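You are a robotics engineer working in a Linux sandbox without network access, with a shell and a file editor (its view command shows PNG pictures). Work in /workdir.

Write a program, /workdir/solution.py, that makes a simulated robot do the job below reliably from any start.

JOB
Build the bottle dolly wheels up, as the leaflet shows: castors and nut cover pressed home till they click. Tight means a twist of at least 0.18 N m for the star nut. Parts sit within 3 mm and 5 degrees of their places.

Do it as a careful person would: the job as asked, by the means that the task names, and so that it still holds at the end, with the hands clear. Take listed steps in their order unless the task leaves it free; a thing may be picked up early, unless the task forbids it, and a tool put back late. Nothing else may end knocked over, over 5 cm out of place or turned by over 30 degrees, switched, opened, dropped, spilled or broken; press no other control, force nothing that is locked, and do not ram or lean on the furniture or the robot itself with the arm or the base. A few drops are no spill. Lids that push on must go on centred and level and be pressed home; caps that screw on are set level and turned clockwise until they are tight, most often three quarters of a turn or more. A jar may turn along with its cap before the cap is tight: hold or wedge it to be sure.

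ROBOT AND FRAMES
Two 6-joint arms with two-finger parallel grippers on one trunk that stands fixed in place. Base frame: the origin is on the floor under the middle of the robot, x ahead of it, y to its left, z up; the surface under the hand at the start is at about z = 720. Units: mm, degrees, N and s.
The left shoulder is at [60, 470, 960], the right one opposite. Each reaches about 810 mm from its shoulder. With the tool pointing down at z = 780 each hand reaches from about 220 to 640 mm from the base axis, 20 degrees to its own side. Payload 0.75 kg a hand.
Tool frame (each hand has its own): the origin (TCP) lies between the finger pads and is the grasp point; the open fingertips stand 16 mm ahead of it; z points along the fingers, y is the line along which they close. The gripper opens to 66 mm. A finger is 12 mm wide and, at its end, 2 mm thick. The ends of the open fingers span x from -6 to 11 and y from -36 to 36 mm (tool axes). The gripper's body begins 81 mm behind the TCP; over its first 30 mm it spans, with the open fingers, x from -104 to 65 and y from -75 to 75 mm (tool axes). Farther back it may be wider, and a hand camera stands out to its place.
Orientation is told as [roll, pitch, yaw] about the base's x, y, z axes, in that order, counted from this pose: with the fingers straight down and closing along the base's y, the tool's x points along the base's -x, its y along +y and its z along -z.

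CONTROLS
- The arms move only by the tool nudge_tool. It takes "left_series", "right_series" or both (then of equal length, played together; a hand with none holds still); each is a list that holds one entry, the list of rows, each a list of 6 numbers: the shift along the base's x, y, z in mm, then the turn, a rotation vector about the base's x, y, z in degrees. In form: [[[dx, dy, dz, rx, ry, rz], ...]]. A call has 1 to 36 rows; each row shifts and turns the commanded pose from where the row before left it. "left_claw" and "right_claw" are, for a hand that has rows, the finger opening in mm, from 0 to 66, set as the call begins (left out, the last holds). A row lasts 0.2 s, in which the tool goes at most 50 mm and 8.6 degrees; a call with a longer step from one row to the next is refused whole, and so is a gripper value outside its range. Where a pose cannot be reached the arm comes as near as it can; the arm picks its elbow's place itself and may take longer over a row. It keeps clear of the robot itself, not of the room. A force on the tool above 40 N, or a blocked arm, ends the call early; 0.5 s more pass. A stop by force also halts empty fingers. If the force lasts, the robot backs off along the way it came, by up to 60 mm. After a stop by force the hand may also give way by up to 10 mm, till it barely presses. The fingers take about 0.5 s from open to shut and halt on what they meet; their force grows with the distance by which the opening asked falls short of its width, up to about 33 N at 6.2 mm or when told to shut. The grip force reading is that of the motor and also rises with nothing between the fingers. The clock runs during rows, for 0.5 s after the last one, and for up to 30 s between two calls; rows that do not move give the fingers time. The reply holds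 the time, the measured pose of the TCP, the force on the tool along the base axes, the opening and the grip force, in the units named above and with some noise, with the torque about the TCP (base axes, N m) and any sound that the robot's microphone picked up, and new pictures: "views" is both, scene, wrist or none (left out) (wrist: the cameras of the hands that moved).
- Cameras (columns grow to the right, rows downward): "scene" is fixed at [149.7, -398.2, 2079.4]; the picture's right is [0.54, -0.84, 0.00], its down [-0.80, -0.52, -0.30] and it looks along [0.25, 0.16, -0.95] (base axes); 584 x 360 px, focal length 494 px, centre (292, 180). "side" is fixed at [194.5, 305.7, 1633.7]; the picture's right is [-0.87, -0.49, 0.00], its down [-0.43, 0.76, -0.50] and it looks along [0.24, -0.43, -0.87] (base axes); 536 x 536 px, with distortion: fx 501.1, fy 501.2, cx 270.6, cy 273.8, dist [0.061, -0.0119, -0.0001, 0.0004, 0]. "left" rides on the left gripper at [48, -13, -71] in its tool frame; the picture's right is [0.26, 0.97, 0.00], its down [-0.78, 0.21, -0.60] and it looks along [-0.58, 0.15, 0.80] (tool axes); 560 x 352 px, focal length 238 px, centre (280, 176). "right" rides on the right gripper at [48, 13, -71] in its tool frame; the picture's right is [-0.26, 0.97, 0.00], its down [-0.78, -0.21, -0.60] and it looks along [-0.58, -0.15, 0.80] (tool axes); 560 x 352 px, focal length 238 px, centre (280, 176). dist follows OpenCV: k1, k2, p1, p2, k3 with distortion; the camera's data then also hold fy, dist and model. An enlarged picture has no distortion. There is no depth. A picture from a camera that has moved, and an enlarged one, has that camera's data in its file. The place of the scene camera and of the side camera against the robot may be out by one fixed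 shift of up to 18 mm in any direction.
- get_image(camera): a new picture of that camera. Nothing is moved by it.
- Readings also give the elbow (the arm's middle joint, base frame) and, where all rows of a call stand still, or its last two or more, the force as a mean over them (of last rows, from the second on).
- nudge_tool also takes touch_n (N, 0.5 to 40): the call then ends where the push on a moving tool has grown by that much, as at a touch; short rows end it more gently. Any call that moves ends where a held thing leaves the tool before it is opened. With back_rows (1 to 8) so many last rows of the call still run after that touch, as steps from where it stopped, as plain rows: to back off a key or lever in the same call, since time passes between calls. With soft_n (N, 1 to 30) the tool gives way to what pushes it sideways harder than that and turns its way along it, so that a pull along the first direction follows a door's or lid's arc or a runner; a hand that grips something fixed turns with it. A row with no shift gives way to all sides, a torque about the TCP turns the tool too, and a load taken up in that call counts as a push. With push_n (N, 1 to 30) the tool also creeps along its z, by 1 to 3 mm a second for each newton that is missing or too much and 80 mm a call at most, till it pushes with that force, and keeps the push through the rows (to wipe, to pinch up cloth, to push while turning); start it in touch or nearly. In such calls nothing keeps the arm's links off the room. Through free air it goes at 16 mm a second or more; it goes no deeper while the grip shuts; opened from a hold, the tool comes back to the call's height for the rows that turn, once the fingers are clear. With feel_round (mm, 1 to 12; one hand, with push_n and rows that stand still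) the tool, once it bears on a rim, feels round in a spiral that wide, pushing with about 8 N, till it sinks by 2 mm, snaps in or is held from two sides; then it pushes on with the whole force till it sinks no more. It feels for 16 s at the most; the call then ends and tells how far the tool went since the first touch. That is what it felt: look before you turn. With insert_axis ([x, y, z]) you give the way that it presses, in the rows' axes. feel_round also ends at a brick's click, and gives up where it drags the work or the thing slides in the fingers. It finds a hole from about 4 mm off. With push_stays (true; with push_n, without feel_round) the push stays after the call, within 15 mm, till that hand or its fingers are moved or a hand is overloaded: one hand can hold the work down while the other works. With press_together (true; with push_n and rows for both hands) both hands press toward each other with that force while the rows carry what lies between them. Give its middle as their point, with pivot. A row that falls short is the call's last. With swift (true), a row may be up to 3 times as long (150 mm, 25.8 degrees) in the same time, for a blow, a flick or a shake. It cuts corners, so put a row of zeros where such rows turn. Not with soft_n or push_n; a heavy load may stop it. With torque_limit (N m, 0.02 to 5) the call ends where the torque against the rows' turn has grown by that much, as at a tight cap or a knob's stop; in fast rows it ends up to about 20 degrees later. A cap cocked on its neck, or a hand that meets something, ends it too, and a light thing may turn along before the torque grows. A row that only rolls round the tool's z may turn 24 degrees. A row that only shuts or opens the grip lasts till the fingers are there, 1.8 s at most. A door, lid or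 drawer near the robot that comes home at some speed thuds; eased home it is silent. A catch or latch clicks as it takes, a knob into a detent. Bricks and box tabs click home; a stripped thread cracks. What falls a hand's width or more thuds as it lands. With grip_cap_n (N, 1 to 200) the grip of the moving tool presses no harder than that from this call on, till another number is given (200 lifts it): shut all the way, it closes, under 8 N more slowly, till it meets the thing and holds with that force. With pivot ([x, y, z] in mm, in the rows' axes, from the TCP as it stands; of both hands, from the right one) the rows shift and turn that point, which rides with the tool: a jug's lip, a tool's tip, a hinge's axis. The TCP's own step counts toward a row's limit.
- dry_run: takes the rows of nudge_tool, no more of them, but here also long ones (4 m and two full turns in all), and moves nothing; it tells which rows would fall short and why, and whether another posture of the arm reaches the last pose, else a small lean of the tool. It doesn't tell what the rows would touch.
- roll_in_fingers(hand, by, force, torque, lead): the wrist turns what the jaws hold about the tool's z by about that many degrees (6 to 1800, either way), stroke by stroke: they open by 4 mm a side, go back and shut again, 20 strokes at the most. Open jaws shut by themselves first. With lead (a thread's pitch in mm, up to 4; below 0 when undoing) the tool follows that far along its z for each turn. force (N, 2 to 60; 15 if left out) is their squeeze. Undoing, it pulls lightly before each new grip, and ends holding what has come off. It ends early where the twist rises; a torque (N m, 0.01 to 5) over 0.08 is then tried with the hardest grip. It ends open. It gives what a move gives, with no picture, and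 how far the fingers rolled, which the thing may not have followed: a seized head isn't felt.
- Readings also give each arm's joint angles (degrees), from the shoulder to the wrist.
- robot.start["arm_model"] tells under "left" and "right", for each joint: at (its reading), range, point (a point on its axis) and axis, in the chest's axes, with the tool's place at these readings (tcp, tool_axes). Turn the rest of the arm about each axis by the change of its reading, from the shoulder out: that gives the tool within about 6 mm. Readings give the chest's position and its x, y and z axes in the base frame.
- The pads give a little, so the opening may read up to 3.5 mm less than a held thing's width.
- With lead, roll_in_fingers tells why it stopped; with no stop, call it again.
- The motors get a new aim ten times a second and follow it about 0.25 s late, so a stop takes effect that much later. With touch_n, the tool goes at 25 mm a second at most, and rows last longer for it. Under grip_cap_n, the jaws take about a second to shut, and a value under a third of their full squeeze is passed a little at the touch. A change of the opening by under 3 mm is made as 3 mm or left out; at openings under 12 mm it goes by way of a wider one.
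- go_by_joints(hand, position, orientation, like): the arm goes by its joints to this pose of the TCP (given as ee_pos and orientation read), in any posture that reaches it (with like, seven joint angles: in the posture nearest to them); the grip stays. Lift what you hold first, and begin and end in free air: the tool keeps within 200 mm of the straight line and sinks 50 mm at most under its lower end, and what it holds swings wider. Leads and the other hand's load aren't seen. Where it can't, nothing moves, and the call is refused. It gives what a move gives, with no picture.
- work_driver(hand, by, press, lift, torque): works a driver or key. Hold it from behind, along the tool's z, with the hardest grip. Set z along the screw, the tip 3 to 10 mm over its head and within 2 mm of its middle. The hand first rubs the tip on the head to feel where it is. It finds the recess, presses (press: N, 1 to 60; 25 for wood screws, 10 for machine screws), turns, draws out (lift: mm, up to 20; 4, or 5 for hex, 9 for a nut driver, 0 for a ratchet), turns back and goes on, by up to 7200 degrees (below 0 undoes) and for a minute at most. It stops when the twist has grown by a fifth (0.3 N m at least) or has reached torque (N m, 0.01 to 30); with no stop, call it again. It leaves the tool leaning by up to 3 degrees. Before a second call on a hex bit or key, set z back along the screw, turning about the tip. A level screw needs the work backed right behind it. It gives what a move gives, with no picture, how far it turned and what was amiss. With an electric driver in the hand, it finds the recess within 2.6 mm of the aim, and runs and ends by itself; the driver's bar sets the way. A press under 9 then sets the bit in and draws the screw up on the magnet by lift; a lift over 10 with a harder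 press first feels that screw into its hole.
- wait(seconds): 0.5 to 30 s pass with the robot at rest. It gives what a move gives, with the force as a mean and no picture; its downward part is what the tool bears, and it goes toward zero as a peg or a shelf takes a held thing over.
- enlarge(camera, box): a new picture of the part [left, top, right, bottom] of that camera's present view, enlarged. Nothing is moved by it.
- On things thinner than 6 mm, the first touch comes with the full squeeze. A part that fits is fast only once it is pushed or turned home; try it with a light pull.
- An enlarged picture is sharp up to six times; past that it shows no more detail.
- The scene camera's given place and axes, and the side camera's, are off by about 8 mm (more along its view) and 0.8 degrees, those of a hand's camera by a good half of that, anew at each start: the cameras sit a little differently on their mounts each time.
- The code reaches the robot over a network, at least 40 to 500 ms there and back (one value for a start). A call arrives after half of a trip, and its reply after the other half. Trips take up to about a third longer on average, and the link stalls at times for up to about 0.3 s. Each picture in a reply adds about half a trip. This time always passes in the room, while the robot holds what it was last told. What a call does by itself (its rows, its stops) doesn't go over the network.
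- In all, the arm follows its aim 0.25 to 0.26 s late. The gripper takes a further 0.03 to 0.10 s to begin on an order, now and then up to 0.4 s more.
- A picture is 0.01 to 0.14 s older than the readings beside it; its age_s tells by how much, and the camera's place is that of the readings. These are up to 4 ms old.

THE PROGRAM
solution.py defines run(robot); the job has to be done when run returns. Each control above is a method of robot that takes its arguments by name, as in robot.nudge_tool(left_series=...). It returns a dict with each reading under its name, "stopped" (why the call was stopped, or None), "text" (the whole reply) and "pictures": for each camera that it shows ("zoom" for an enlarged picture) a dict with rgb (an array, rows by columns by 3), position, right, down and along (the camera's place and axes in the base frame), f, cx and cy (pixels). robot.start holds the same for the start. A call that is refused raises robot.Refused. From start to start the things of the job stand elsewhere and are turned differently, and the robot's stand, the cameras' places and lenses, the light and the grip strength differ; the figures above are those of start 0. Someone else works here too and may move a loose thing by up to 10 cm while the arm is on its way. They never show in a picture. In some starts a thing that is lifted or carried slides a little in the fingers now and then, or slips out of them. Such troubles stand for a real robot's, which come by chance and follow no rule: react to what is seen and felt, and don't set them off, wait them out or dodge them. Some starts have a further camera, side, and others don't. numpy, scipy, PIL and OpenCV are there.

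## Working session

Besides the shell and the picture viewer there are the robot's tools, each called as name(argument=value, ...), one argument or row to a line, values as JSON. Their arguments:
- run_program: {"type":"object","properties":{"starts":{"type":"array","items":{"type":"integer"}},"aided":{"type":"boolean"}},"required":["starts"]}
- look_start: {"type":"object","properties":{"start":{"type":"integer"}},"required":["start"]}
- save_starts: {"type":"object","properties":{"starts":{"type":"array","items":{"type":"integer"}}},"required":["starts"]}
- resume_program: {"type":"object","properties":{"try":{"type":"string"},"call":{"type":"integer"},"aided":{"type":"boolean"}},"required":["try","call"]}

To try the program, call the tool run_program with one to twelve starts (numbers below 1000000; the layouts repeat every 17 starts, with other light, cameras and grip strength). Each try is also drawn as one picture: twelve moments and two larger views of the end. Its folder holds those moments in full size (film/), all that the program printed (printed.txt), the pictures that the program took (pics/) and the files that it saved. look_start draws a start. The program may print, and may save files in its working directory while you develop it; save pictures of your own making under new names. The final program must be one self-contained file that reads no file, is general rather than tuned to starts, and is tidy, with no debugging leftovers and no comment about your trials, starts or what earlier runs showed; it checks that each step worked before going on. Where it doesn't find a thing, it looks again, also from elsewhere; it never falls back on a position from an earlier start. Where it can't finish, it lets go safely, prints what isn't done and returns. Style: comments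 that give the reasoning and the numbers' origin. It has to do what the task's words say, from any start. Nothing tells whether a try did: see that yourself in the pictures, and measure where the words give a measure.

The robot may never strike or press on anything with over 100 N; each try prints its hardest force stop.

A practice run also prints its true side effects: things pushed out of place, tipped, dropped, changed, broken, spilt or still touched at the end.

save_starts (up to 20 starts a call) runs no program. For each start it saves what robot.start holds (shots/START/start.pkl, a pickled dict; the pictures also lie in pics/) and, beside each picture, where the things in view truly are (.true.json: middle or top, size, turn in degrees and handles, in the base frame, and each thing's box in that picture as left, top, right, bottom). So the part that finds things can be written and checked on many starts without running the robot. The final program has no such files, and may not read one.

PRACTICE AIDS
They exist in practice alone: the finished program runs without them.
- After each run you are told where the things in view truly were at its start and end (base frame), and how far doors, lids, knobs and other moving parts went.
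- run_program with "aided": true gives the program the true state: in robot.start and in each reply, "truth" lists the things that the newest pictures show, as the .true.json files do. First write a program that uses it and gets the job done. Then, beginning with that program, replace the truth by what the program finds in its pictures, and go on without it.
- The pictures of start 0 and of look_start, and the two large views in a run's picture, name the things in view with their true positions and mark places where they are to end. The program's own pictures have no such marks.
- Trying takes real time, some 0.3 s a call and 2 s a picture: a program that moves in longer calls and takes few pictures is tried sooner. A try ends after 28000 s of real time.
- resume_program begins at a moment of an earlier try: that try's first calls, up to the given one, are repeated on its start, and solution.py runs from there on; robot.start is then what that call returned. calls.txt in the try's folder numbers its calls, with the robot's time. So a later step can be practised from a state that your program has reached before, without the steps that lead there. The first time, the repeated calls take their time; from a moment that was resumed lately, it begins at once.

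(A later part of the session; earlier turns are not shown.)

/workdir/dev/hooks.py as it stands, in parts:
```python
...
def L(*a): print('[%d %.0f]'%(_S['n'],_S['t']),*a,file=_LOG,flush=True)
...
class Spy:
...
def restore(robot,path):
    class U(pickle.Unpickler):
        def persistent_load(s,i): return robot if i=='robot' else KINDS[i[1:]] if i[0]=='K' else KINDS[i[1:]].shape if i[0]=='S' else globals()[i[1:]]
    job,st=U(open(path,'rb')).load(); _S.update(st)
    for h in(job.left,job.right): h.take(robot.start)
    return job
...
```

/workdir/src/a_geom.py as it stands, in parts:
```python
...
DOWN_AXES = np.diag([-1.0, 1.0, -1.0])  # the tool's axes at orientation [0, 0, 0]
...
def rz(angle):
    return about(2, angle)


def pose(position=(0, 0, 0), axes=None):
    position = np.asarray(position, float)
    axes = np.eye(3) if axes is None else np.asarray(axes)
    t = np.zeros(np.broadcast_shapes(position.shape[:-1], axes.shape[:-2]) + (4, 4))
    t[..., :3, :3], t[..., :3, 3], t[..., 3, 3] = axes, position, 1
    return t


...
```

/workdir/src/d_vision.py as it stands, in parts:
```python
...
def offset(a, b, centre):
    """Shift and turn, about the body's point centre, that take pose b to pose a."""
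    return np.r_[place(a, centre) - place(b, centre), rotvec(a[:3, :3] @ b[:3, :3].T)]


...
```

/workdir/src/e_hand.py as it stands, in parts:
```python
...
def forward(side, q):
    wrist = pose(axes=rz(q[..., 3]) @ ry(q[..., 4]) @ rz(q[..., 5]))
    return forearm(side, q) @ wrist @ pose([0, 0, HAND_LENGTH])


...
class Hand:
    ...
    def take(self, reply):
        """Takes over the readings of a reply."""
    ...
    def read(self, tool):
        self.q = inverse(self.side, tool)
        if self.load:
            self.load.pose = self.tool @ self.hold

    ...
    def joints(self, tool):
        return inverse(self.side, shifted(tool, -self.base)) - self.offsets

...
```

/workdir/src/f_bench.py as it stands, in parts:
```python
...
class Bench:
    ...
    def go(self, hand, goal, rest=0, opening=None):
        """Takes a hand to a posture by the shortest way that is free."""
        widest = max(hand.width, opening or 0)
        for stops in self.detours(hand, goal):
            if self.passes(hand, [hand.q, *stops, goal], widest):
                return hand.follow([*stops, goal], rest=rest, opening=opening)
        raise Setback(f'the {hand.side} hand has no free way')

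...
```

```bash
cd /workdir; cat src/h_calibrate.py src/i_handle.py src/j_dolly.py src/k_job.py
```

```text
# ---------------------------------------------------------------------------------------------
# Calibration. The joints read up to 4 degrees wrong, each by a constant amount, and the cameras
# sit a few mm off. Both follow from looking at the hub from several postures.
# ---------------------------------------------------------------------------------------------

class Calibration:
    """Unknown are six joint offsets, the camera's shift and turn on its mount, and the hub's
    x, y, z and yaw."""

    DOUBT = np.array([2.5] * 6 + [5] * 3 + [0.5] * 3 + [200, 200, 2.5, 60])
    NOISE = np.repeat([0.3, 0.1], 3)  # what this model leaves unexplained in a sighting

    def __init__(self, hand, hub):
        self.hand = hand
        self.prior = np.r_[np.zeros(12), hub[:2, 3], TABLE, heading(hub[:3, 0])]
        self.guess, self.covariance = self.prior, np.diag(self.DOUBT ** 2)
        self.reads, self.seen, self.weights, self.misfit = [], [], [], 0.0

    @property
    def hub(self):
        return pose(self.guess[12:15], rz(self.guess[15]))

    def mount(self, guess):
        return self.hand.given_mount @ pose(guess[6:9], rot(guess[9:12]))

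    def misses(self, guess, reads, seen):
        hubs = forward(self.hand.side, reads + guess[:6]) @ self.mount(guess) @ seen
        return np.c_[(hubs[:, :3, :3] - np.eye(3)) @ HUB.shape.centre + hubs[:, :3, 3] - guess[12:15],
                     rotvec(hubs[:, :3, :3] @ rz(-guess[15]))]

    def add(self, picture, sighting):
        self.reads.append(self.hand.q)
        self.seen.append(inv(picture.pose) @ HUB.nearest_twin(sighting.pose, self.hub))
        covariance = np.linalg.inv(sighting.information) + np.diag(self.NOISE ** 2)
        self.weights.append(np.linalg.cholesky(np.linalg.inv(covariance)).T)
        reads, seen, weights = np.array(self.reads), np.array(self.seen), np.array(self.weights)
        result = least_squares(lambda guess: np.r_[(weights @ self.misses(guess, reads, seen)[..., None]).ravel(),
                                                   (guess - self.prior) / self.DOUBT], self.guess)
        self.guess, self.covariance = result.x, np.linalg.inv(result.jac.T @ result.jac)
        self.misfit = np.sqrt(np.mean(result.fun ** 2))
        self.hand.offsets, self.hand.mount = self.guess[:6].copy(), self.mount(self.guess)

    def telling_postures(self):
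        """Postures that look at the hub, in the order of how much they would tell for their time."""
        axes = np.tile(VIEW_AXES, (3, 1, 1))
        backs = np.repeat([105, 150, 210], len(VIEW_AXES))
        tools = pose(place(self.hub, HUB.shape.centre) - backs[:, None] * axes[:, :, 2], axes)
        # The first looks keep higher, as the hand may yet be 40 mm lower than it reads.
        lowest = TABLE + (150 if len(self.reads) < 3 else 118)
        tools = tools[(self.hand.strain(tools) < 0.5) & (tools[:, 2, 3] > lowest)]
        reads, seen = self.hand.joints(tools), inv(tools @ self.hand.mount) @ self.hub
        slopes = np.stack([self.misses(self.guess + 0.01 * step, reads, seen) for step in np.eye(16)], -1)
        slopes = (slopes - self.misses(self.guess, reads, seen)[..., None]) / 0.01 / (2 * self.NOISE[:, None])
        gain = np.linalg.slogdet(np.eye(6) + slopes @ self.covariance @ np.swapaxes(slopes, 1, 2))[1]
        slant = angle_between((tools @ self.hand.mount)[:, :3, 3] - self.hub[:3, 3], UP)
        cost = 0.25 * travel_time(reads, self.hand.q) + (np.maximum(slant - 25, 0) / 15) ** 2 + 2 * strain(reads)
        return reads[np.argsort(cost - gain)]


class Surveyor(Lookout):
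    def spot_hub(self):
        """The hub's pose as the scene camera sees it, with the hands out of its way."""
        self.park(self.left, self.right)
        squares = [(*hub.centre[:2], 20) for hub in self.all(HUB)] + [(430, -40, 240), (430, -40, 400)]
        self.things = [thing for thing in self.things if thing.kind is not HUB]
        for square in squares:
            for hub in self.spot(self.overhead, HUB, HUB.usual, square, 1):
                return hub.pose
        raise Setback('the hub is not in sight')

    def sight_hub(self, hand, calibration):
        hub, = self.all(HUB)
        hub.pose = calibration.hub
        for reach, slack in ((20, 0), (45, 28), (150, 42))[len(calibration.reads) < 3:]:
            picture = hand.picture(hub.surround(reach))
            guesses = [found for height in range(-slack, slack + 1, 14) for found in sweep(
                picture, HUB.shape, [shifted(s, height * UP) for s in HUB.usual], hub.centre, reach, 1)[:2]]
            guesses = [where for _, where in sorted(guesses, key=lambda found: -found[0])[:3]]
            sighting = self.examine(picture, HUB.shape, guesses, (30, 30, 30, 8, 8, 8), hub, 6)
            if convincing(sighting):
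                return calibration.add(picture, sighting)

    def calibrate(self, hand):
        """Calibrates a hand, and makes it agree with the scene camera about the hub. The first
        hand then sets the scene camera's place, and the scene camera that of the second."""
        before = self.spot_hub()
        if self.wall is None:
            self.wall = pose([before[0, 3] + 150, -250, TABLE])
        hand.offsets, hand.base, hand.mount = np.zeros(6), np.zeros(3), hand.given_mount
        calibration, visited = Calibration(hand, before), []
        while len(calibration.reads) < 9 and len(visited) < 14 and calibration.misfit < 4:
            fresh = (q for q in calibration.telling_postures()[:400] if all(travel_time(q, v) > 0.3 for v in visited))
            goal = next((q for q in fresh if self.room(hand, q, 66) >= ROOM), None)
            if goal is None:
                break
            visited.append(goal)
            self.go(hand, goal, 3, 66)
            self.sight_hub(hand, calibration)
        after = HUB.nearest_twin(self.spot_hub(), calibration.hub)
        if np.linalg.norm(after[:2, 3] - before[:2, 3]) > 3:
            raise Setback('the hub was moved while the hand looked at it')
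        if len(calibration.reads) < 6 or calibration.misfit > 2.5:
            raise Setback(f'the looks of the {hand.side} hand at the hub do not agree')
        twist = wrap(heading(after[:3, 0]) - heading(calibration.hub[:3, 0]))
        hand.offsets[0] += twist
        hand.base = UP * (TABLE - calibration.hub[2, 3])
        seen = shifted(turned(calibration.hub, twist * UP, SHOULDERS[hand.side]), hand.base)
        if hand is self.right:
            self.scene = shifted(self.scene, seen[:3, 3] - after[:3, 3])
            self.all(HUB)[0].pose = seen
        else:
            hand.base += (after[:3, 3] - seen[:3, 3]) * [1, 1, 0]


# ---------------------------------------------------------------------------------------------
# Picking up and putting down.
# ---------------------------------------------------------------------------------------------

class Grips:
    """Ways to hold a part: the tool's poses in the part's frame and what each costs, with the
    part's width between the fingers and their opening on the way there."""

    def __init__(self, girth, opening, choices):
        self.girth, self.opening = girth, opening
        self.tools, self.costs = (np.array(column) for column in zip(*choices))


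def from_above(point, turn, lean=0, roll=0):
    """With lean below 0 the fingers point away from the camera's side."""
    return pose(point, rz(turn) @ ry(lean) @ rx(roll) @ DOWN_AXES)


def by_the_middle(height, turns, leans):
    return [(from_above((0, 0, height + abs(lean) / 12), turn, lean), (lean / 15) ** 2)
            for turn in turns for lean in leans]


# The fingertips stand 16 mm ahead of the tool's point; the heights leave them about 2 mm clear.
BY_STUD = Grips(13, 40, by_the_middle(45, range(0, 360, 15), range(-40, 41, 8)))
BY_BOSS = Grips(37.4, 56, by_the_middle(22, range(0, 360, 15), (-10, -5, 0, 5, 10)))
BY_HOLLOWS = Grips(38, 60, by_the_middle(20, range(0, 360, 60), (0,)))
BY_RIM = Grips(28, 48, by_the_middle(18, range(0, 360, 15), (0,)))
BY_SIDES = Grips(30, 44, [(from_above((x, 0, 23), 180, lean), (lean / 20) ** 2 + (x + 5) / 30)
                          for x in (-5, 7, 20) for lean in range(-30, 11, 5)])
# Leaning across an arm holds it by its edges, which will do for carrying it.
ANYHOW = Grips(30, 48, [(from_above((x, 0, 23 + 0.3 * abs(roll)), turn, lean, roll),
                         (lean / 25) ** 2 + (roll / 10) ** 2 + abs(x) / 25)
                        for x in (-25, 0, 25) for turn in (0, 180) for lean in range(-40, 41, 10)
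                        for roll in range(-30, 31, 6)])
BY_EARS = Grips(27.8, 48, [(from_above((4, 0, 43), turn, lean), (lean / 15) ** 2)
                           for turn in (0, 180) for lean in range(-40, 41, 5)])


def backed(tool, distance):
    return tool @ pose([0, 0, -distance])


class Handler(Surveyor):
    def clear_at(self, hand, tool, openings, ignore=(), extra=()):
        """The room for the gripper at a pose and on its way in."""
        obstacles = self.obstacles(hand, ignore) + list(extra)
        return min(self.gap(hand.fingers(backed(tool, back), opening) + hand.body(hand.joints(backed(tool, back))),
                            obstacles, 6) for back, opening in itertools.product((0, 15, 35), openings))

    def choose(self, hand, thing, grips, targets=None):
        """The best of these grips on a thing, and the best of the targets (poses for the thing)
        with it, as (cost, tool in the thing's frame, target); None if there is none."""
        tools = thing.pose @ grips.tools
        costs = (grips.costs + hand.strain(tools) + hand.strain(backed(tools, 55))
                 + 0.1 * travel_time(hand.joints(tools), hand.q) + (angle_between(tools[:, :3, 2], -UP) / 45) ** 4)
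        if targets is not None:
            ends = np.array(targets)[None] @ grips.tools[:, None]
            later = (hand.strain(ends) + hand.strain(shifted(ends, 50 * UP))
                     + 0.1 * travel_time(hand.joints(ends), hand.joints(tools)[:, None]))
            costs = costs + later.min(1)
        best = None
        for k in np.argsort(costs)[:min(150, np.isfinite(costs).sum())]:
            if best and costs[k] > best[0]:
                break
            room = min(self.clear_at(hand, tools[k], [grips.opening]),
                       self.clear_at(hand, tools[k], [grips.girth], [thing]))
            target = None
            if room > 1 and targets is not None:
                usable = np.argsort(later[k])[:min(6, np.isfinite(later[k]).sum())]
                target = next((targets[j] for j in usable
                               if self.clear_at(hand, ends[k, j], [grips.girth + 12], [thing]) > 1), None)
                room = -1 if target is None else room
            cost = costs[k] + (4 - min(room, 4)) ** 2 / 3
            if room > 1 and (best is None or cost < best[0]):
                best = cost, grips.tools[k], target
        return best

    def reach_for(self, hand, thing, grips, grip):
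        """Brings the open fingers round a thing, after a last look at it from just before."""
        skin = place(inv(grip), thing.shape.skin)
        mouth = 20 - skin[(np.abs(skin[:, :2]) < [14, 40]).all(1), 2].min()
        self.go(hand, hand.joints(backed(thing.pose @ grip, max(55, mouth + 10))), 2, grips.opening)
        before = thing.pose
        if not self.locate(hand, thing):
            raise Lost(thing)
        if np.linalg.norm(offset(thing.pose, before, grip[:3, 3]) / [8, 8, 8, 8, 8, 8]) > 1:
            raise Setback(f'the {thing.kind.name} was not where it had been')
        tool = thing.pose @ grip
        hand.check(hand.shift(*hand.line_up(tool, tool[:3, 2], mouth, within=1.0)))
        miss = tool[:3, 3] - hand.tool[:3, 3]
        if np.linalg.norm(miss) > 6:
            hand.shift(-tool[:3, 2] * mouth)
            raise Setback(f'the fingers did not get round the {thing.kind.name}')
        if miss @ tool[:3, 2] > 1:
            hand.check(hand.shift(tool[:3, 2] * (miss @ tool[:3, 2])))

    def close_on(self, hand, thing, grips, grip):
        """The pads draw the part into their middle and square it to them."""
        hold = inv(hand.tool) @ thing.pose
        hand.grip(0)
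        if not -5 < hand.width - grips.girth < 6:
            hand.grip(grips.opening)
            hand.shift(-hand.tool[:3, 2] * 40)
            raise Setback(f'the fingers did not get hold of the {thing.kind.name}')
        hold = moved(hold, offset(inv(grip), hold, grip[:3, 3]) * [0, 1, 0, 1, 0, 1], grip[:3, 3])
        hand.load, hand.hold, hand.girth = thing, hold, hand.width

    def measure_hold(self, hand):
        """Finds how the load sits in the fingers, which shift it as they close and may let it slide."""
        thing, picture = hand.load, hand.picture(hand.load.surround(6))
        steps = [np.zeros(6)]
        for wider in (False, True):
            if wider:
                steps = np.vstack([np.eye(6), -np.eye(6)])[[0, 2, 4, 6, 8, 10]] * [7, 7, 7, 12, 12, 12]
            guesses = [hand.tool @ moved(hand.hold, step, place(inv(hand.hold), (0, 0, 0))) for step in steps]
            sighting = self.examine(picture, thing.shape, guesses, (3, 3, 3, 4, 4, 4), thing, 4)
            if convincing(sighting):
                thing.pose = sighting.pose
                hand.hold = inv(hand.tool) @ thing.pose
                return True
        return False

    def pick(self, hand, thing, grips, grip, lift=45):
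        self.reach_for(hand, thing, grips, grip)
        self.close_on(hand, thing, grips, grip)
        hand.follow(hand.straight(shifted(hand.tool, lift * UP), 8), pace=10, rest=1)
        self.measure_hold(hand)

    def let_go(self, hand, back=45):
        hand.relax()
        opening, hand.load = hand.girth + 16, None
        hand.grip(opening)
        hand.follow(hand.straight(backed(hand.tool, back), 10), pace=15, rest=1)

    def put_down(self, hand, target):
        """Sets the load on the table or a tray."""
        self.go(hand, hand.joints(shifted(target, 30 * UP) @ inv(hand.hold)))
        hand.check(hand.shift(*hand.line_up(shifted(target, -3 * UP) @ inv(hand.hold), -UP, 9, within=2.0), pace=3))
        thing = hand.load
        self.let_go(hand)
        thing.pose = pose([*thing.pose[:2, 3], target[2, 3]], target[:3, :3])


# ---------------------------------------------------------------------------------------------
# The dolly as far as it is built: where it stands, and bringing parts to their seats on it.
# ---------------------------------------------------------------------------------------------

class Seat:
    """A place for a part: its pose on the member that bears it, the point of the part that has to
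    find the way in, and how high above the seat the part first touches."""

    def __init__(self, kind, bearer, at, point, mouth):
        self.kind, self.bearer, self.at, self.point, self.mouth = kind, bearer, at, np.array(point), mouth


class Builder(Handler):
    def __init__(self, robot):
        super().__init__(robot)
        self.hub = Thing(HUB, pose())
        self.members = [self.hub]  # with poses in the dolly's frame
        self.filled = []

    @property
    def dolly(self):
        return next(thing for thing in self.things if thing.kind.name in ('hub', 'dolly'))

    def mounted(self, kind):
        return [member for member in self.members if member.kind is kind]

    def target(self, seat):
        return self.dolly.pose @ seat.bearer.pose @ seat.at

    def rebuild(self):
        dolly = self.dolly
        dolly.kind = assembly([(member.kind, member.pose) for member in self.members])
        dolly.shape = dolly.kind.shape

    def sight_member(self, picture, member, spread):
        """Fits one member by itself; the arms have some play in their slots."""
        dolly = self.dolly
        where = dolly.pose @ member.pose
        others = [(m.shape, dolly.pose @ m.pose) for m in self.members if m is not member]
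        view = picture.behind(others + self.in_the_way(picture, where[:3, 3], member.shape.radius, dolly))
        return fit(view, member.shape, where, spread, capture=3)

    def best_spot(self):
        """Where to build: the right hand must reach the middle upright, to press and turn there;
        the dolly must be free to turn; and the nearer to the left hand the better."""
        hub = self.dolly.pose[:3, 3]
        spots = box(np.arange(250, 620, 5), np.arange(-220, 150, 5), (TABLE,))
        # The table's edge is not seen, but it is no farther off than the trays' near corners.
        edge = min(place(t.pose, t.shape.hull)[:, 0].min() for t in self.all(TRAY) + self.all(RACK))
        room = np.min([cKDTree(place(t.pose, t.shape.skin)[:, :2]).query(spots[:, :2])[0]
                       for t in self.things if t not in (self.dolly, self.left.load, self.right.load)], 0) - DOLLY_RADIUS
        right, left = (np.linalg.norm((spots - SHOULDERS[side])[:, :2], axis=1) for side in ('right', 'left'))
        front = max(edge - 10, 235) + ARM_RADIUS + SOCKET_X
        shortfalls = [30 - room, right - 555, front - spots[:, 0], spots[:, 0] - max(hub[0], front) - 10]
        return spots[np.argmin(left + sum(np.maximum(s, 0) ** 2 for s in shortfalls) / 4)]

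    def slide(self, hand, goal):
        """With the fingers on the dolly, slides and turns it on the table. They bear down a little,
        so as not to lift an arm off its peg."""
        dolly = self.dolly
        start, grip = dolly.pose, inv(dolly.pose) @ hand.tool
        change = offset(goal, start, np.zeros(3)) * [1, 1, 0, 0, 0, 1]
        count = int(max(np.linalg.norm(change[:3]) / 10, abs(change[5]) / 5)) + 1
        hand.follow([hand.joints(shifted(moved(start, change * k / count, np.zeros(3)), -2 * UP) @ grip)
                     for k in range(1, count + 1)], pace=12, rest=1)
        dolly.pose = moved(start, offset(hand.tool @ inv(grip), start, np.zeros(3)) * [1, 1, 0, 0, 0, 1], np.zeros(3))

    def vantages(self, hand, seat, tool):
        """Postures near a tool pose from which the camera sees a seat past the load."""
        bearer = self.dolly.pose @ seat.bearer.pose
        marks = place(bearer, thinned(seat.bearer.shape.points, 150))
        weights = 1 / (30 + np.linalg.norm(marks - place(self.target(seat), seat.point), axis=1))
        options = []
        for radius, angle, height in itertools.product((35, 60, 85), range(0, 360, 30), (0, 30)):
            there = shifted(tool, rz(angle) @ [radius, 0, height])
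            if np.isfinite(hand.strain(there)):
                view = View(hand.lens, there @ hand.mount, hand.fingers(there) + [(hand.load.shape, there @ hand.hold)])
                seen = np.average(view.shows(marks), weights=weights)
                options.append(((radius + height) / 400 - seen + 0.2 * hand.strain(there), hand.joints(there)))
        return (q for _, q in sorted(options, key=lambda option: option[0]) if self.room(hand, q) > 8)

    def take_aim(self, hand, seat, target):
        """Looks at the seat and at the load from close by. Returns the seat's pose, with the turn
        of target where the part may be turned anyhow."""
        over = shifted(target, (seat.mouth + 30) * UP) @ inv(hand.hold)
        for q in itertools.islice(self.vantages(hand, seat, over), 0, 9, 4):
            self.go(hand, q, 2)
            if self.measure_hold(hand) and self.locate(hand, self.dolly):
                bearer = self.dolly.pose @ seat.bearer.pose
                picture = hand.picture(Thing(seat.bearer.kind, bearer).surround(8))
                sighting = self.sight_member(picture, seat.bearer, (2, 2, 1, 0.5, 0.5, 2))
                if convincing(sighting):
                    seat.bearer.pose = inv(self.dolly.pose) @ sighting.pose
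                    return seat.kind.nearest_twin(self.target(seat), target)
        raise Setback(f'the {seat.kind.name} and its seat were not both seen')

    def enter(self, hand, seat, target):
        """Lowers the load a little way into its seat, and returns whether it went in. Where it is
        held up it may tip in the fingers, so a look has to tell."""
        mouth = shifted(target, seat.mouth * UP) @ inv(hand.hold)
        self.go(hand, hand.joints(shifted(mouth, 25 * UP)))
        steps = hand.line_up(mouth, -UP, 3, place(hand.hold, seat.point), 0.4)
        hand.check(hand.shift(*steps, -7.5 * UP, pace=2.5))
        self.measure_hold(hand)
        if (place(hand.load.pose, seat.point) - place(target, seat.point))[2] < seat.mouth - 4.2:
            return True
        hand.follow(hand.straight(shifted(hand.tool, 20 * UP), 8), pace=10)
        return False

    def insert(self, hand, seat, target):
        """Puts the load on its seat, as far as it goes without force."""
        for _ in range(3):
            target = self.take_aim(hand, seat, target)
            if self.enter(hand, seat, target):
                hand.check(hand.shift(UP * (target[2, 3] - hand.load.pose[2, 3] - 2), pace=4))
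                return target
        raise Setback(f'the {seat.kind.name} would not go onto its seat')

    def attach(self, thing, seat):
        self.things.remove(thing)
        self.members.append(Thing(thing.kind, inv(self.dolly.pose) @ thing.pose))
        self.filled.append(seat)
        self.rebuild()


# ---------------------------------------------------------------------------------------------
# The job, in the leaflet's order.
# ---------------------------------------------------------------------------------------------

PARTS = {ARM: 5, PLATE: 1, NUT: 1, COVER: 1, CASTOR: 5}


class Job(Builder):
    def __init__(self, robot):
        super().__init__(robot)
        # An arm enters between the hub's wedges, whose tops are 21.4 above the slot's floor.
        self.slots = [Seat(ARM, self.hub, pose(axes=rz(72 * k)) @ pose([ARM_RADIUS, 0, 0]), (-46.2, 0, 5.2), 21.4)
                      for k in range(5)]
        self.vacated = []  # places in the tray that arms have left

    def take_stock(self):
        """Finds whatever is not yet known, or has been lost."""
        self.search(RACK, 1, [(430, -380, 170)])
        self.search(TRAY, 1, [(430, 230, 170)])
        rack, tray = self.all(RACK)[0], self.all(TRAY)[0]
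        for kind, count in PARTS.items():
            if kind is CASTOR:  # fallen castors have rolled round the block
                likely = [(*place(rack.pose, (x, y, 0))[:2], 115) for x in (160, -60) for y in (110, -110)]
            else:
                likely = [(*(tray if kind is ARM else rack).centre[:2], 140)]
            self.search(kind, count - len(self.mounted(kind)), likely)
        # The leaflet stands behind the castor tray and whatever lies beyond it.
        far = max(place(inv(rack.pose) @ t.pose, t.shape.hull)[:, 0].max() for t in [rack] + self.all(CASTOR))
        self.wall, self.floor = rack.pose @ pose([far + 12, 60, 0]), TABLE

    def site_hub(self):
        hand, hub, spot = self.right, self.dolly, self.best_spot()
        if np.linalg.norm(spot - hub.pose[:3, 3]) < 12:
            return
        targets = [pose(spot, rz(turn) @ hub.pose[:3, :3]) for turn in range(-60, 61, 15)]
        _, grip, target = self.choose(hand, hub, BY_STUD, targets)
        self.pick(hand, hub, BY_STUD, grip, 30)
        self.put_down(hand, target)
        if not self.inspect(hand, hub):
            raise Lost(hub)

    def bearing(self, hand, seat):
        """How far round the dolly a seat is from facing a hand's shoulder."""
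        centre = self.dolly.pose[:3, 3]
        return wrap(heading(self.target(seat)[:3, 3] - centre) - heading(SHOULDERS[hand.side] - centre))

    def lay_arm(self):
        hand = self.left
        free = sorted((s for s in self.slots if s not in self.filled), key=lambda s: abs(self.bearing(hand, s)))
        seat = free[0]
        if not hand.load:
            choices = [(self.choose(hand, arm, BY_SIDES, [self.target(seat)]), arm) for arm in self.all(ARM)]
            arm = min(choices, key=lambda c: c[0][0] if c[0] else np.inf)[1]
            if not self.inspect(hand, arm):
                raise Lost(arm)
            _, grip, _ = self.choose(hand, arm, BY_SIDES, [self.target(seat)])
            self.vacated.append(arm.pose)
            self.pick(hand, arm, BY_SIDES, grip)
        arm = hand.load
        self.insert(hand, seat, self.target(seat))
        if free[1:]:
            side = np.sign(self.bearing(hand, free[1]))
            self.slide(hand, pose(self.best_spot(), rz(36 * side - self.bearing(hand, free[1])) @ self.dolly.pose[:3, :3]))
        self.let_go(hand)
        self.locate(hand, self.dolly)
        arm.pose = self.target(seat)
        self.locate(hand, arm)
        self.attach(arm, seat)
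```

```bash
cd /workdir; cat dev/hooks.py dev/m5.py dev/build.py dev/off.py dev/fits.py dev/sub.py
```

```text
# ======================= dev hooks =======================
import pickle,time,os,sys
np.set_printoptions(linewidth=200,suppress=True,precision=2)
_LOG=open('dev.log','w'); _S=dict(n=0,t=0,pic=0,truth=None,keep=[])
def L(*a): print('[%d %.0f]'%(_S['n'],_S['t']),*a,file=_LOG,flush=True)
_print=print
def P(*a): _print(*a); L(*a)
class Spy:
    def __init__(s,robot): s._r=robot; s.start=robot.start; s.Refused=robot.Refused
    def __getattr__(s,name):
        f=getattr(s._r,name)
        def g(**kw):
            r=f(**kw); _S['n']+=1; _S['t']=r.get('t',_S['t']); _S['last']=r
            _S['z']=_S.get('z',0)+(name=='enlarge')
            if name not in('enlarge','get_image'):
                side='left' if 'left_series' in kw or kw.get('hand')=='left' else 'right'
                extra={k:v for k,v in kw.items() if not k.endswith('series')}
                rows=np.array(kw.get(side+'_series',[[[0]*6]])[0])
                snd=[l for l in r.get('text','').split('\n') if 'sound' in l.lower() or 'heard' in l.lower()]
                L('  ',name[:5],side[0],len(rows),rows.sum(0).round(1),extra or '','->',r.get(side+'_ee_pos'),'F',r.get(side+'_wrist_force'),'M',r.get(side+'_moment'),'w',r.get(side+'_grip_width'),r.get('stopped') or '',*snd)
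            return r
        return g
def draw(pic,shape,T,col=(255,0,0),im=None):
    if im is None: im=pic.rgb.copy()
    i=shape.visible_edges(place(inv(T),pic.pose[:3,3])); Q=place(T,shape.points[i])
    for u,ok in zip(pic.project(Q),pic.shows(Q)):
        if abs(u).max()<5000 and ok: cv2.circle(im,tuple(np.round(u*16).astype(int)),9,col,-1,cv2.LINE_AA,4)
    return im
def shot(pic,shape,s,tag):
    os.makedirs('fits',exist_ok=True); _S['pic']+=1
    im=draw(pic,shape,s.pose); txt='%d %s e%.2f c%.2f s%.2f'%(_S['n'],tag,s.edges,s.colour,s.seen)
    cv2.putText(im,txt,(4,22),0,0.75,(0,0,0),4);cv2.putText(im,txt,(4,22),0,0.75,(255,255,0),2)
    cv2.imwrite('fits/%03d_%s.jpg'%(_S['pic'],tag.replace(' ','_')),im[...,::-1])
    L('fit#%d'%_S['pic'],tag,'e%.2f c%.2f s%.2f'%(s.edges,s.colour,s.seen),place(s.pose,shape.centre).round(1),'yaw %.1f tilt %.1f'%(heading(s.pose[:3,0]),angle_between(s.pose[:3,2],UP)),'px/mm %.1f'%pic.scale(place(s.pose,shape.centre)))
KINDS={k.name:k for k in list(globals().values()) if isinstance(k,Kind)}
def _name(shape): return next((k.name.split()[-1] for k in KINDS.values() if k.shape is shape),'dolly')
_ex=Lookout.examine
def _examine(self,picture,shape,*a,**k):
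    s=_ex(self,picture,shape,*a,**k); shot(picture,shape,s,_name(shape)); return s
Lookout.examine=_examine
_pi=Picture.__init__
def _pinit(self,data,camera,blockers=()):
    _pi(self,data,camera,blockers); self.call=_S['n']
    with open('cams.pkl','ab') as f: pickle.dump((_S['n'],_S.get('z',0),camera,[(FINGERS.index(s),w) for s,w in blockers if s in FINGERS]),f)
Picture.__init__=_pinit
_ca=Calibration.add
def _cadd(self,*a):
    _ca(self,*a)
    if len(self.reads)>=9: L('cal',self.guess,'sd',np.sqrt(np.diag(self.covariance)),'misfit %.2f'%self.misfit)
Calibration.add=_cadd
class _Pk(pickle.Pickler):
    def persistent_id(s,o):
        if isinstance(o,Spy): return 'robot'
        if isinstance(o,Kind) and o.name in KINDS: return 'K'+o.name
        if isinstance(o,Shape): return next(('S'+k.name for k in KINDS.values() if k.shape is o),None)
        if isinstance(o,type) and o.__name__ in globals() and globals()[o.__name__] is o and o.__module__==Spy.__module__: return 'C'+o.__name__
def checkpoint(job,tag):
    with open('ck_%d.pkl'%_S['n'],'wb') as f: _Pk(f).dump((job,{k:_S[k] for k in('n','t','pic')}))
    L('CHECKPOINT',tag,_S['n'])
def restore(robot,path):
    class U(pickle.Unpickler):
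        def persistent_load(s,i): return robot if i=='robot' else KINDS[i[1:]] if i[0]=='K' else KINDS[i[1:]].shape if i[0]=='S' else globals()[i[1:]]
    job,st=U(open(path,'rb')).load(); _S.update(st)
    for h in(job.left,job.right): h.take(robot.start)
    return job
def truth(robot):
    return robot.get_image(camera='scene').get('truth') or []
_sm=Builder.sight_member
def _smem(self,picture,member,*a,**k):
    s=_sm(self,picture,member,*a,**k); shot(picture,member.shape,s,'m_'+_name(member.shape)); return s
Builder.sight_member=_smem
def trace(cls,*names):
    for n in names:
        def w(f,n=n):
            def g(self,*a,**k):
                L('>',n,*[x.side if isinstance(x,Hand) else x.kind.name for x in a if isinstance(x,(Hand,Thing,Seat))]); r=f(self,*a,**k)
                if isinstance(r,(bool,np.bool_)): L('<',n,r)
                return r
            return g
        setattr(cls,n,w(getattr(cls,n)))
trace(Builder,'pick','enter','take_aim','slide','let_go','put_down')
_st=Hand.line_up
def _settle(self,tool,way,d,point=(0,0,0),*a,**k):
    r=_st(self,tool,way,d,point,*a,**k); L('lined up',offset(tool,self.tool,np.array(point,float)),'steps',*r); return r
Hand.line_up=_settle
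_sh=Hand.shift
def _shift(self,*a,**k):
    t=self.tool; r=_sh(self,*a,**k); L('shifted',offset(self.tool,t,np.zeros(3))); return r
Hand.shift=_shift

def tr(b,f,*a):
    t0=time.time()
    for _ in range(2):
        try: f(*a); break
        except Setback as e: P('setback',e)
    L(f.__name__,_S['n'],_S['t'],'%.0fs'%(time.time()-t0)); checkpoint(b,f.__name__)
def run(robot):
    robot=Spy(robot); b=Job(robot)
    tr(b,b.calibrate,b.right); tr(b,b.take_stock); tr(b,b.site_hub); tr(b,b.calibrate,b.left)
    h=b.left; seat=min(b.slots,key=lambda s:abs(b.bearing(h,s)))
    arm=min(b.all(ARM),key=lambda a:abs(a.centre[0]-400)); b.inspect(h,arm)
    b.pick(h,arm,BY_SIDES,b.choose(h,arm,BY_SIDES,[b.target(seat)])[1]); checkpoint(b,'picked')
    for dx,dy in[(0,0),(0,0),(1,0),(-1,0),(0,.8),(0,-.8),(2,0),(-2,0),(0,1.6),(0,-1.6),(0,0),(3,0),(-3,0),(0,0)]:
        try:
            T=b.take_aim(h,seat,b.target(seat))
            fol=h.follow; got=[]
            mh=b.measure_hold
            def m(hh):
                pre=place(inv(T)@h.load.pose,seat.point)-seat.point; r=mh(hh); got.append((pre,place(inv(T)@h.load.pose,seat.point)-seat.point,rotvec((inv(T)@h.load.pose)[:3,:3]),h.force[2])); return r
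            b.measure_hold=m
            ok=b.enter(h,seat,T@pose([dx,dy,0])); del b.measure_hold
            L('TRIAL',dx,dy,ok,*got[0])
            if ok: h.follow(h.straight(shifted(h.tool,22*UP),6),pace=6)
        except Setback as e: P('setback',e)
import sys,glob
src=''.join(open(f).read() for f in sorted(glob.glob('/workdir/src/*.py')))
for f in sys.argv[1:]: src+=open(f if '/' in f else f'/workdir/dev/{f}.py').read()
open('/workdir/solution.py','w').write(src); compile(src,'solution.py','exec'); print(src.count('\n'),'lines')
import os,sys,glob,json
_cwd=os.getcwd(); os.chdir('/tmp')
exec(''.join(open(f).read() for f in sorted(glob.glob('/workdir/src/*.py')))+open('/workdir/dev/hooks.py').read())
os.chdir(_cwd)
def rundir(r): return sorted(glob.glob('/workdir/runs/%s*'%r))[-1]
def zoomdata(r,n):
    d=json.load(open(rundir(r)+'/pics/%03d_zoom.json'%n)); d['rgb']=cv2.imread(rundir(r)+'/pics/%03d_zoom.png'%n)[...,::-1].copy(); return d
def loadck(r,n):
    class U(pickle.Unpickler):
        def persistent_load(s,i): return None if i=='robot' else KINDS[i[1:]] if i[0]=='K' else KINDS[i[1:]].shape if i[0]=='S' else globals()[i[1:]]
    return U(open(rundir(r)+'/ck_%d.pkl'%n,'rb')).load()[0]
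def sheet(ims,cols,fn='/workdir/view/a.png',sc=1):
    if sc!=1: ims=[cv2.resize(i,None,fx=sc,fy=sc,interpolation=cv2.INTER_AREA if sc<1 else cv2.INTER_CUBIC) for i in ims]
    H=max(i.shape[0] for i in ims); W=max(i.shape[1] for i in ims)
    M=np.zeros(((len(ims)+cols-1)//cols*H,cols*W,3),np.uint8)
    for k,im in enumerate(ims): M[k//cols*H:k//cols*H+im.shape[0],k%cols*W:k%cols*W+im.shape[1]]=im
    cv2.imwrite(fn,M[...,::-1])
def cams(r):
    out={}
    with open(rundir(r)+'/cams.pkl','rb') as f:
        while True:
            try: n,z,c,fi=pickle.load(f); out[n]=(z,c,fi)
            except EOFError: return out
def pic_of(r,n):
    C=cams(r); z,c,fi=C[n]; z-=min(v[0] for v in C.values())-1; F=sorted(glob.glob(rundir(r)+'/pics/*_zoom.json'),key=lambda f:int(os.path.basename(f).split('_')[0]))
    f=F[len(F)-len(C)+z-1]
    return Picture(zoomdata(r,int(os.path.basename(f).split('_')[0])),c,[(FINGERS[k],w) for k,w in fi])
def wire(pic,shape,T,im,col=(0,255,0)):
    for u in pic.project(place(T,shape.points[shape.visible_edges(place(inv(T),pic.pose[:3,3]))])):
        if abs(u).max()<5000: cv2.circle(im,tuple(np.round(u*16).astype(int)),12,col,-1,cv2.LINE_AA,4)
    return im
import sys,glob,cv2,numpy as np
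run=sorted(glob.glob('/workdir/runs/%s*'%sys.argv[1]))[-1]; F=sorted(glob.glob(run+'/fits/*.jpg'))
want=eval(sys.argv[2]) if len(sys.argv)>2 else None
F=[f for f in F if want is None or (want in f if isinstance(want,str) else int(f.split('/')[-1].split('_')[0]) in want)]
cols=int(sys.argv[3]) if len(sys.argv)>3 else 6; W=min(1700//cols,840); H=W*352//560
M=np.zeros(((len(F)+cols-1)//cols*H,cols*W,3),np.uint8)
for k,f in enumerate(F): M[k//cols*H:k//cols*H+H,k%cols*W:k%cols*W+W]=cv2.resize(cv2.imread(f),(W,H),interpolation=cv2.INTER_AREA if W<560 else cv2.INTER_CUBIC)
cv2.imwrite('/workdir/view/a.png',M); print(run,len(F))
def sub(f,a,b,n=1):
    f='/workdir/src/'+[x for x in __import__('os').listdir('/workdir/src') if x.startswith(f)][0] if '/' not in f else f
    s=open(f).read(); assert s.count(a)==n,(f,a,s.count(a)); open(f,'w').write(s.replace(a,b))
def between(f,a,b,new):
    f='/workdir/src/'+[x for x in __import__('os').listdir('/workdir/src') if x.startswith(f)][0] if '/' not in f else f
    s=open(f).read(); i=s.index(a); j=s.index(b,i) if b else len(s); open(f,'w').write(s[:i]+new+s[j:])
```

```bash
cd /workdir; cat > dev/m6.py <<'E'

def run(robot):
    robot=Spy(robot); b=restore(robot,'/workdir/runs/019_start6/ck_79.pkl'); h=b.left
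    T=pose([400,150,850],rz(-45)@DOWN_AXES)
    b.go(h,h.joints(T),3); 
    L('q',h.q,'aim',h.aim)
    def rows(r):
        h.take(robot.nudge_tool(left_series=[[list(map(float,x)) for x in r]])); return h.q.copy()
    a=h.aim.copy()
    def joint(d,jig=None):
        nonlocal a
        P0=forward('left',a); a=a+d; P1=forward('left',a); r=[offset(P1,P0,np.zeros(3))]
        if jig is not None: r+=[np.r_[jig,0,0,0],np.r_[-np.array(jig),0,0,0]]
        return rows(r)
    for name,j,jig in(('wrist pitch',4,None),('roll',5,None),('forearm roll',3,None),('wrist pitch jig',4,[0,0,.6]),('roll jig',5,[0,0,.6])):
        q0=joint(np.eye(6)[j]*2.0)
        L('EXP',name,np.array([joint(np.eye(6)[j]*0.13,jig)[j]-q0[j] for k in range(16)]))
        L('EXP   all',h.q-q0)
E
python3 dev/build.py hooks m6
```

```text
1754 lines
```

resume_program(
  try="019_start6",
  call=79,
  aided=true,
)

```text
start 6: the program ran to its end; ended at 211 s after 86 calls; force stops 0; side effects: none; picture: runs/020_start6/film.png
truly, at the start (base frame, mm): dolly hub middle [393.0, -65.0, 745.0], turned 80.0 degrees; dolly arm middle [250.0, 179.0, 736.0], turned -76.0 degrees; dolly arm middle [304.0, 193.0, 736.0], turned -76.0 degrees; dolly arm middle [359.0, 207.0, 736.0], turned -76.0 degrees; dolly arm middle [413.0, 220.0, 736.0], turned -76.0 degrees; dolly arm middle [467.0, 234.0, 736.0], turned -76.0 degrees; clamp plate middle [277.0, -301.0, 731.0], turned -48.0 degrees; star nut middle [238.0, -412.0, 734.0], turned -90.0 degrees; nut cover middle [308.0, -412.0, 729.0], turned -90.0 degrees; castor middle [385.0, -290.0, 755.0], turned 0.0 degrees; castor middle [385.0, -352.0, 755.0], turned 0.0 degrees; castor middle [519.0, -270.0, 741.0], turned 50.0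 degrees; castor middle [521.0, -376.0, 738.0], turned -36.0 degrees; castor middle [455.0, -383.0, 755.0], turned 0.0 degrees; second castor wheel middle [393.0, -352.0, 778.0], turned to -0.0 degrees (shut 0.0, open 360.0); first castor wheel middle [393.0, -290.0, 778.0], turned to 0.0 degrees (shut 0.0, open 360.0)
truly, at the end (base frame, mm): dolly hub middle [393.0, -65.0, 745.0], turned 80.0 degrees; dolly arm middle [250.0, 179.0, 736.0], turned -76.0 degrees; dolly arm middle [304.0, 193.0, 736.0], turned -76.0 degrees; dolly arm middle [359.0, 207.0, 736.0], turned -76.0 degrees; dolly arm middle [413.0, 220.0, 736.0], turned -76.0 degrees; dolly arm middle [467.0, 234.0, 736.0], turned -76.0 degrees; clamp plate middle [277.0, -301.0, 731.0], turned -48.0 degrees; star nut middle [238.0, -412.0, 734.0], turned -90.0 degrees; nut cover middle [308.0, -412.0, 729.0], turned -90.0 degrees; castor middle [385.0, -290.0, 755.0], turned 0.0 degrees; castor middle [385.0, -352.0, 755.0], turned 0.0 degrees; castor middle [519.0, -270.0, 741.0], turned 50.0 degrees; castor middle [521.0, -376.0, 738.0], turned -36.0 degrees; castor middle [455.0, -383.0, 755.0], turned 0.0 degrees; dolly arm tray middle [358.0, 208.0, 726.0], turned -76.0 degrees; screwdriver middle [668.0, 401.0, 733.0], turned 42.0 degrees
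truly, parts that move: second castor wheel turns from 0 (shut) to 360 (open) degrees: -0 at the start, -0 to -0 on the way, -0 at the end; first castor wheel turns from 0 (shut) to 360 (open) degrees: 0 at the start, 0 to 0 on the way, 0 at the end; third castor wheel turns from 0 (shut) to 360 (open) degrees: -18.3 at the start, -18.3 to -18.3 on the way, -18.3 at the end
```

```bash
cd /workdir; grep -E "EXP|\] q " runs/020_start6/dev.log; awk -F'[][ ]' '$2>=80 && $2<=100' runs/020_start6/dev.log | sed 's/ M \[[^]]*\]//; s/  */ /g' | cut -c1-150
```

```text
[80 126] q [-42.41  29.82  87.62  -2.27  63.31  -0.9 ] aim [-42.19  29.64  86.62  -2.45  63.43  -0.51]
[97 140] EXP wrist pitch [ 0.03 -0.1  -0.13  0.4   0.28  0.88  1.    1.    1.    0.88  1.35  1.34  1.32  2.03  2.04  2.06]
[97 140] EXP   all [ 0.    0.09 -0.03  0.19  2.06  0.06]
[114 154] EXP roll [0.64 0.74 0.73 0.73 0.92 1.01 1.   1.01 1.2  1.93 1.93 1.93 1.93 1.93 2.02 2.02]
[114 154] EXP   all [ 0.02  0.1  -0.12 -0.03  0.1   2.02]
[131 169] EXP forearm roll [0.11 0.12 0.12 0.78 0.79 0.79 0.8  0.8  1.35 1.36 1.36 1.72 1.7  1.7  1.7  2.27]
[131 169] EXP   all [ 0.1   0.05  0.1   2.27 -0.17  0.23]
[148 190] EXP wrist pitch jig [0.2  0.19 0.14 1.02 1.05 1.08 1.28 1.29 1.52 1.52 1.5  1.47 2.17 2.19 2.2  2.3 ]
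[148 190] EXP   all [ 0.02  0.1  -0.1   0.02  2.3  -0.04]
[165 211] EXP roll jig [0.01 0.01 0.   0.59 0.6  0.6  0.6  0.69 0.97 0.98 1.22 1.31 1.31 1.57 1.59 1.74]
[165 211] EXP   all [-0.07  0.09 -0.22  0.2   0.09  1.74]
[80 126] nudge l 20 [ 143.4 -488.5 -207.6 -2.5 9.5 -81.5] -> [398.5, 151.2, 852.6] F [-3.1, 3.1, 0.3] w 66.0 
[80 126] q [-42.41 29.82 87.62 -2.27 63.31 -0.9 ] aim [-42.19 29.64 86.62 -2.45 63.43 -0.51]
[81 126] nudge l 1 [-5.2 4.6 0.1 1.3 1.5 -0.1] -> [394.4, 154.6, 853.4] F [-3.3, 3.0, 0.0] w 66.0 
[82 127] nudge l 1 [-0.3 0.3 0. 0.1 0.1 -0. ] -> [394.6, 154.6, 853.5] F [-0.9, 1.1, 0.4] w 66.0 
[83 128] nudge l 1 [-0.3 0.3 0. 0.1 0.1 -0. ] -> [394.8, 154.4, 853.3] F [1.4, -1.8, 1.2] w 66.0 
[84 129] nudge l 1 [-0.3 0.3 0. 0.1 0.1 -0. ] -> [394.7, 154.5, 853.2] F [1.8, -1.9, 1.0] w 66.0 
[85 130] nudge l 1 [-0.3 0.3 0. 0.1 0.1 -0. ] -> [393.2, 155.1, 853.3] F [-1.3, 0.6, -0.3] w 66.0 
[86 131] nudge l 1 [-0.3 0.3 0. 0.1 0.1 -0. ] -> [393.4, 155.0, 853.3] F [0.7, -0.6, 0.1] w 66.0 
[87 132] nudge l 1 [-0.3 0.3 0. 0.1 0.1 -0. ] -> [392.5, 156.7, 853.1] F [-4.1, 2.5, 1.0] w 66.0 
[88 132] nudge l 1 [-0.3 0.3 0. 0.1 0.1 -0. ] -> [392.4, 156.8, 853.1] F [-1.1, 0.7, -0.1] w 66.0 
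[89 133] nudge l 1 [-0.3 0.3 0. 0.1 0.1 -0. ] -> [392.4, 156.8, 853.1] F [-1.5, 0.9, 0.9] w 66.0 
[90 134] nudge l 1 [-0.3 0.3 0. 0.1 0.1 -0. ] -> [392.4, 156.9, 853.1] F [-1.0, 0.6, 0.2] w 66.0 
[91 135] nudge l 1 [-0.3 0.3 0. 0.1 0.1 -0. ] -> [392.6, 156.7, 853.0] F [1.8, -1.8, 1.5] w 66.0 
[92 136] nudge l 1 [-0.3 0.3 0. 0.1 0.1 -0. ] -> [391.0, 157.6, 853.0] F [-2.0, 1.0, -0.2] w 66.0 
[93 137] nudge l 1 [-0.3 0.3 0. 0.1 0.1 -0. ] -> [391.0, 157.7, 853.0] F [-0.7, 0.6, 0.4] w 66.0 
[94 138] nudge l 1 [-0.3 0.3 0. 0.1 0.1 -0. ] -> [391.0, 157.7, 852.9] F [2.3, -1.2, 0.1] w 66.0 
[95 138] nudge l 1 [-0.3 0.3 0. 0.1 0.1 -0. ] -> [389.4, 159.9, 853.3] F [-2.6, 1.7, 0.7] w 66.0 
[96 139] nudge l 1 [-0.3 0.3 0. 0.1 0.1 -0. ] -> [389.4, 159.8, 853.3] F [-3.2, 1.4, 0.9] w 66.0 
[97 140] nudge l 1 [-0.3 0.3 0. 0.1 0.1 -0. ] -> [389.5, 159.8, 853.3] F [-1.8, 0.3, 0.5] w 66.0 
[97 140] EXP wrist pitch [ 0.03 -0.1 -0.13 0.4 0.28 0.88 1. 1. 1. 0.88 1.35 1.34 1.32 2.03 2.04 2.06]
[97 140] EXP all [ 0. 0.09 -0.03 0.19 2.06 0.06]
[98 141] nudge l 1 [ 0. 0. 0. -0.1 0. -2. ] -> [389.3, 160.0, 853.4] F [-1.2, 0.9, 0.2] w 66.0 
[99 142] nudge l 1 [ 0. 0. 0. -0. 0. -0.1] -> [389.3, 160.0, 853.4] F [-4.2, 3.2, 0.4] w 66.0 
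[100 143] nudge l 1 [ 0. 0. 0. -0. 0. -0.1] -> [389.4, 160.0, 853.4] F [-3.0, 2.7, 0.5] w 66.0 
```

```bash
cd /workdir; cat runs/020_start6/calls.txt | sed -n '80,84p' | cut -c1-300; cat > dev/t10.py <<'E'
exec(open('/workdir/dev/off.py').read())
import re
def jac(side,q):
    T=forward(side,q); return np.array([offset(forward(side,q+0.01*e),T,np.zeros(3))/[*[np.radians(.01)*1000]*3,.01,.01,.01] for e in np.eye(6)])
q=np.array([-42.41,29.82,87.62,-2.27,65.31,-0.9]); J=jac('left',q)
for l in open('/workdir/runs/020_start6/dev.log'):
    m=re.match(r'\[(\d+) .*-> (\[.*?\]) F (\[.*?\]) M (\[.*?\])',l)
    if m: print(m[1],m[2],(J@np.r_[eval(m[3]),eval(m[4])]).round(2))
E
python3 dev/t10.py | sed -n '1,36p;52,70p'
```

```text
80 125.6 s nudge_tool
81 126.5 s nudge_tool
82 127.3 s nudge_tool
83 128.2 s nudge_tool
84 129.0 s nudge_tool
80 [398.5, 151.2, 852.6] [ 0.07  0.35  1.42  0.03  0.89 -0.01]
81 [394.4, 154.6, 853.4] [-0.01  0.41  1.44  0.03  0.82 -0.03]
82 [394.6, 154.6, 853.5] [ 0.13  0.02  0.42  0.01  0.33 -0.05]
83 [394.8, 154.4, 853.3] [-0.17 -0.75 -1.03 -0.11 -0.4   0.01]
84 [394.7, 154.5, 853.2] [-0.05 -0.68 -1.08 -0.06 -0.45 -0.02]
85 [393.2, 155.1, 853.3] [-0.15  0.24  0.49 -0.08  0.22 -0.06]
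86 [393.4, 155.0, 853.3] [ 0.05 -0.08 -0.28  0.05 -0.12 -0.04]
87 [392.5, 156.7, 853.1] [-0.4   0.01  1.29 -0.21  0.91 -0.05]
88 [392.4, 156.8, 853.1] [-0.11  0.12  0.4  -0.07  0.19  0.  ]
89 [392.4, 156.8, 853.1] [-0.15 -0.31  0.26 -0.06  0.27 -0.02]
90 [392.4, 156.9, 853.1] [-0.07  0.02  0.32 -0.08  0.22 -0.04]
91 [392.6, 156.7, 853.0] [-0.07 -0.9  -1.19 -0.03 -0.43  0.04]
92 [391.0, 157.6, 853.0] [-0.22  0.28  0.74 -0.09  0.39 -0.07]
93 [391.0, 157.7, 853.0] [ 0.   -0.12  0.17  0.03  0.15 -0.02]
94 [391.0, 157.7, 852.9] [ 0.33 -0.26 -0.82  0.15 -0.45 -0.01]
95 [389.4, 159.9, 853.3] [-0.25 -0.03  0.81 -0.11  0.58  0.  ]
96 [389.4, 159.8, 853.3] [-0.51 -0.14  0.81 -0.22  0.59 -0.03]
97 [389.5, 159.8, 853.3] [-0.5  -0.07  0.38 -0.21  0.31  0.03]
98 [389.3, 160.0, 853.4] [ 0.01  0.01  0.4  -0.07  0.24 -0.09]
99 [389.3, 160.0, 853.4] [-0.2   0.32  1.62 -0.11  1.   -0.05]
100 [389.4, 160.0, 853.4] [ 0.04  0.15  1.19 -0.04  0.76 -0.08]
101 [389.4, 159.9, 853.4] [-0.43  0.24  1.22 -0.27  0.75 -0.1 ]
102 [389.5, 159.8, 853.4] [-0.2   0.13  1.21 -0.16  0.75 -0.06]
103 [389.6, 159.8, 853.4] [-0.14 -0.05  1.2  -0.08  0.87 -0.09]
104 [389.6, 159.8, 853.4] [-0.11 -0.03  0.58 -0.08  0.45 -0.06]
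105 [389.6, 159.7, 853.4] [ 0.35  0.13  0.62  0.08  0.4  -0.06]
106 [389.7, 159.7, 853.4] [-0.18  0.24  0.72 -0.13  0.43 -0.08]
107 [389.7, 159.7, 853.3] [-0.62 -0.02  0.71 -0.3   0.55 -0.03]
108 [389.7, 159.7, 853.3] [-0.01  0.04  0.4  -0.1   0.3  -0.1 ]
109 [389.7, 159.7, 853.3] [ 0.43 -0.42 -0.13  0.07  0.08 -0.1 ]
110 [389.7, 159.7, 853.2] [-0.36 -0.51  0.05 -0.2   0.26 -0.04]
111 [389.6, 159.8, 853.2] [ 0.06  0.65  0.97 -0.02  0.39 -0.09]
112 [389.6, 159.8, 853.2] [-0.02  0.12  0.68 -0.05  0.38 -0.05]
113 [389.5, 159.9, 853.2] [-0.01  0.    0.55 -0.09  0.34 -0.09]
114 [389.5, 159.9, 853.2] [-0.08  0.09  0.73 -0.07  0.46 -0.05]
115 [393.4, 163.7, 852.9] [ 0.17  0.36  1.17  0.02  0.68 -0.06]
131 [398.8, 169.7, 852.1] [-0.01 -0.33 -0.33 -0.01 -0.1   0.04]
132 [394.0, 173.4, 852.7] [-0.28 -0.19 -0.12 -0.18 -0.04 -0.04]
133 [393.6, 173.8, 852.7] [ 0.09  0.   -0.59  0.03 -0.47 -0.02]
134 [393.6, 173.9, 852.7] [ 0.   -0.05 -1.04 -0.06 -0.75 -0.02]
135 [393.6, 174.3, 852.6] [-0.49 -0.21 -0.54 -0.28 -0.3  -0.05]
136 [391.4, 176.5, 852.9] [-0.49  0.6   1.4  -0.2   0.73 -0.01]
137 [391.5, 176.4, 853.0] [ 0.35  0.14  0.79  0.06  0.51 -0.02]
138 [391.7, 176.3, 853.0] [-0.    0.32  0.42  0.    0.21 -0.02]
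139 [391.2, 176.8, 853.1] [-0.   -0.36  0.59  0.    0.56  0.01]
140 [391.2, 176.7, 853.1] [ 0.08 -0.1   0.56  0.02  0.47 -0.02]
141 [390.8, 177.2, 853.4] [-0.4  -0.29  0.5  -0.12  0.49  0.01]
142 [390.8, 177.2, 853.4] [-0.09 -0.42 -0.35 -0.04 -0.05 -0.01]
143 [390.7, 177.3, 853.4] [-0.24 -0.25 -0.8  -0.11 -0.43 -0.02]
144 [390.6, 177.4, 853.3] [-0.05 -0.36 -0.79 -0.02 -0.41  0.02]
145 [388.7, 178.4, 853.2] [ 0.16  0.04  0.97  0.06  0.64 -0.05]
146 [388.8, 178.4, 853.3] [-0.19  0.14  0.56 -0.05  0.35 -0.05]
147 [388.9, 178.4, 853.3] [ 0.37  0.72  0.98  0.16  0.36 -0.05]
148 [388.6, 178.7, 853.4] [ 0.03  0.25  0.51  0.02  0.24 -0.01]
149 [388.3, 180.0, 853.8] [-0.48  0.59  1.31 -0.25  0.65 -0.09]
```

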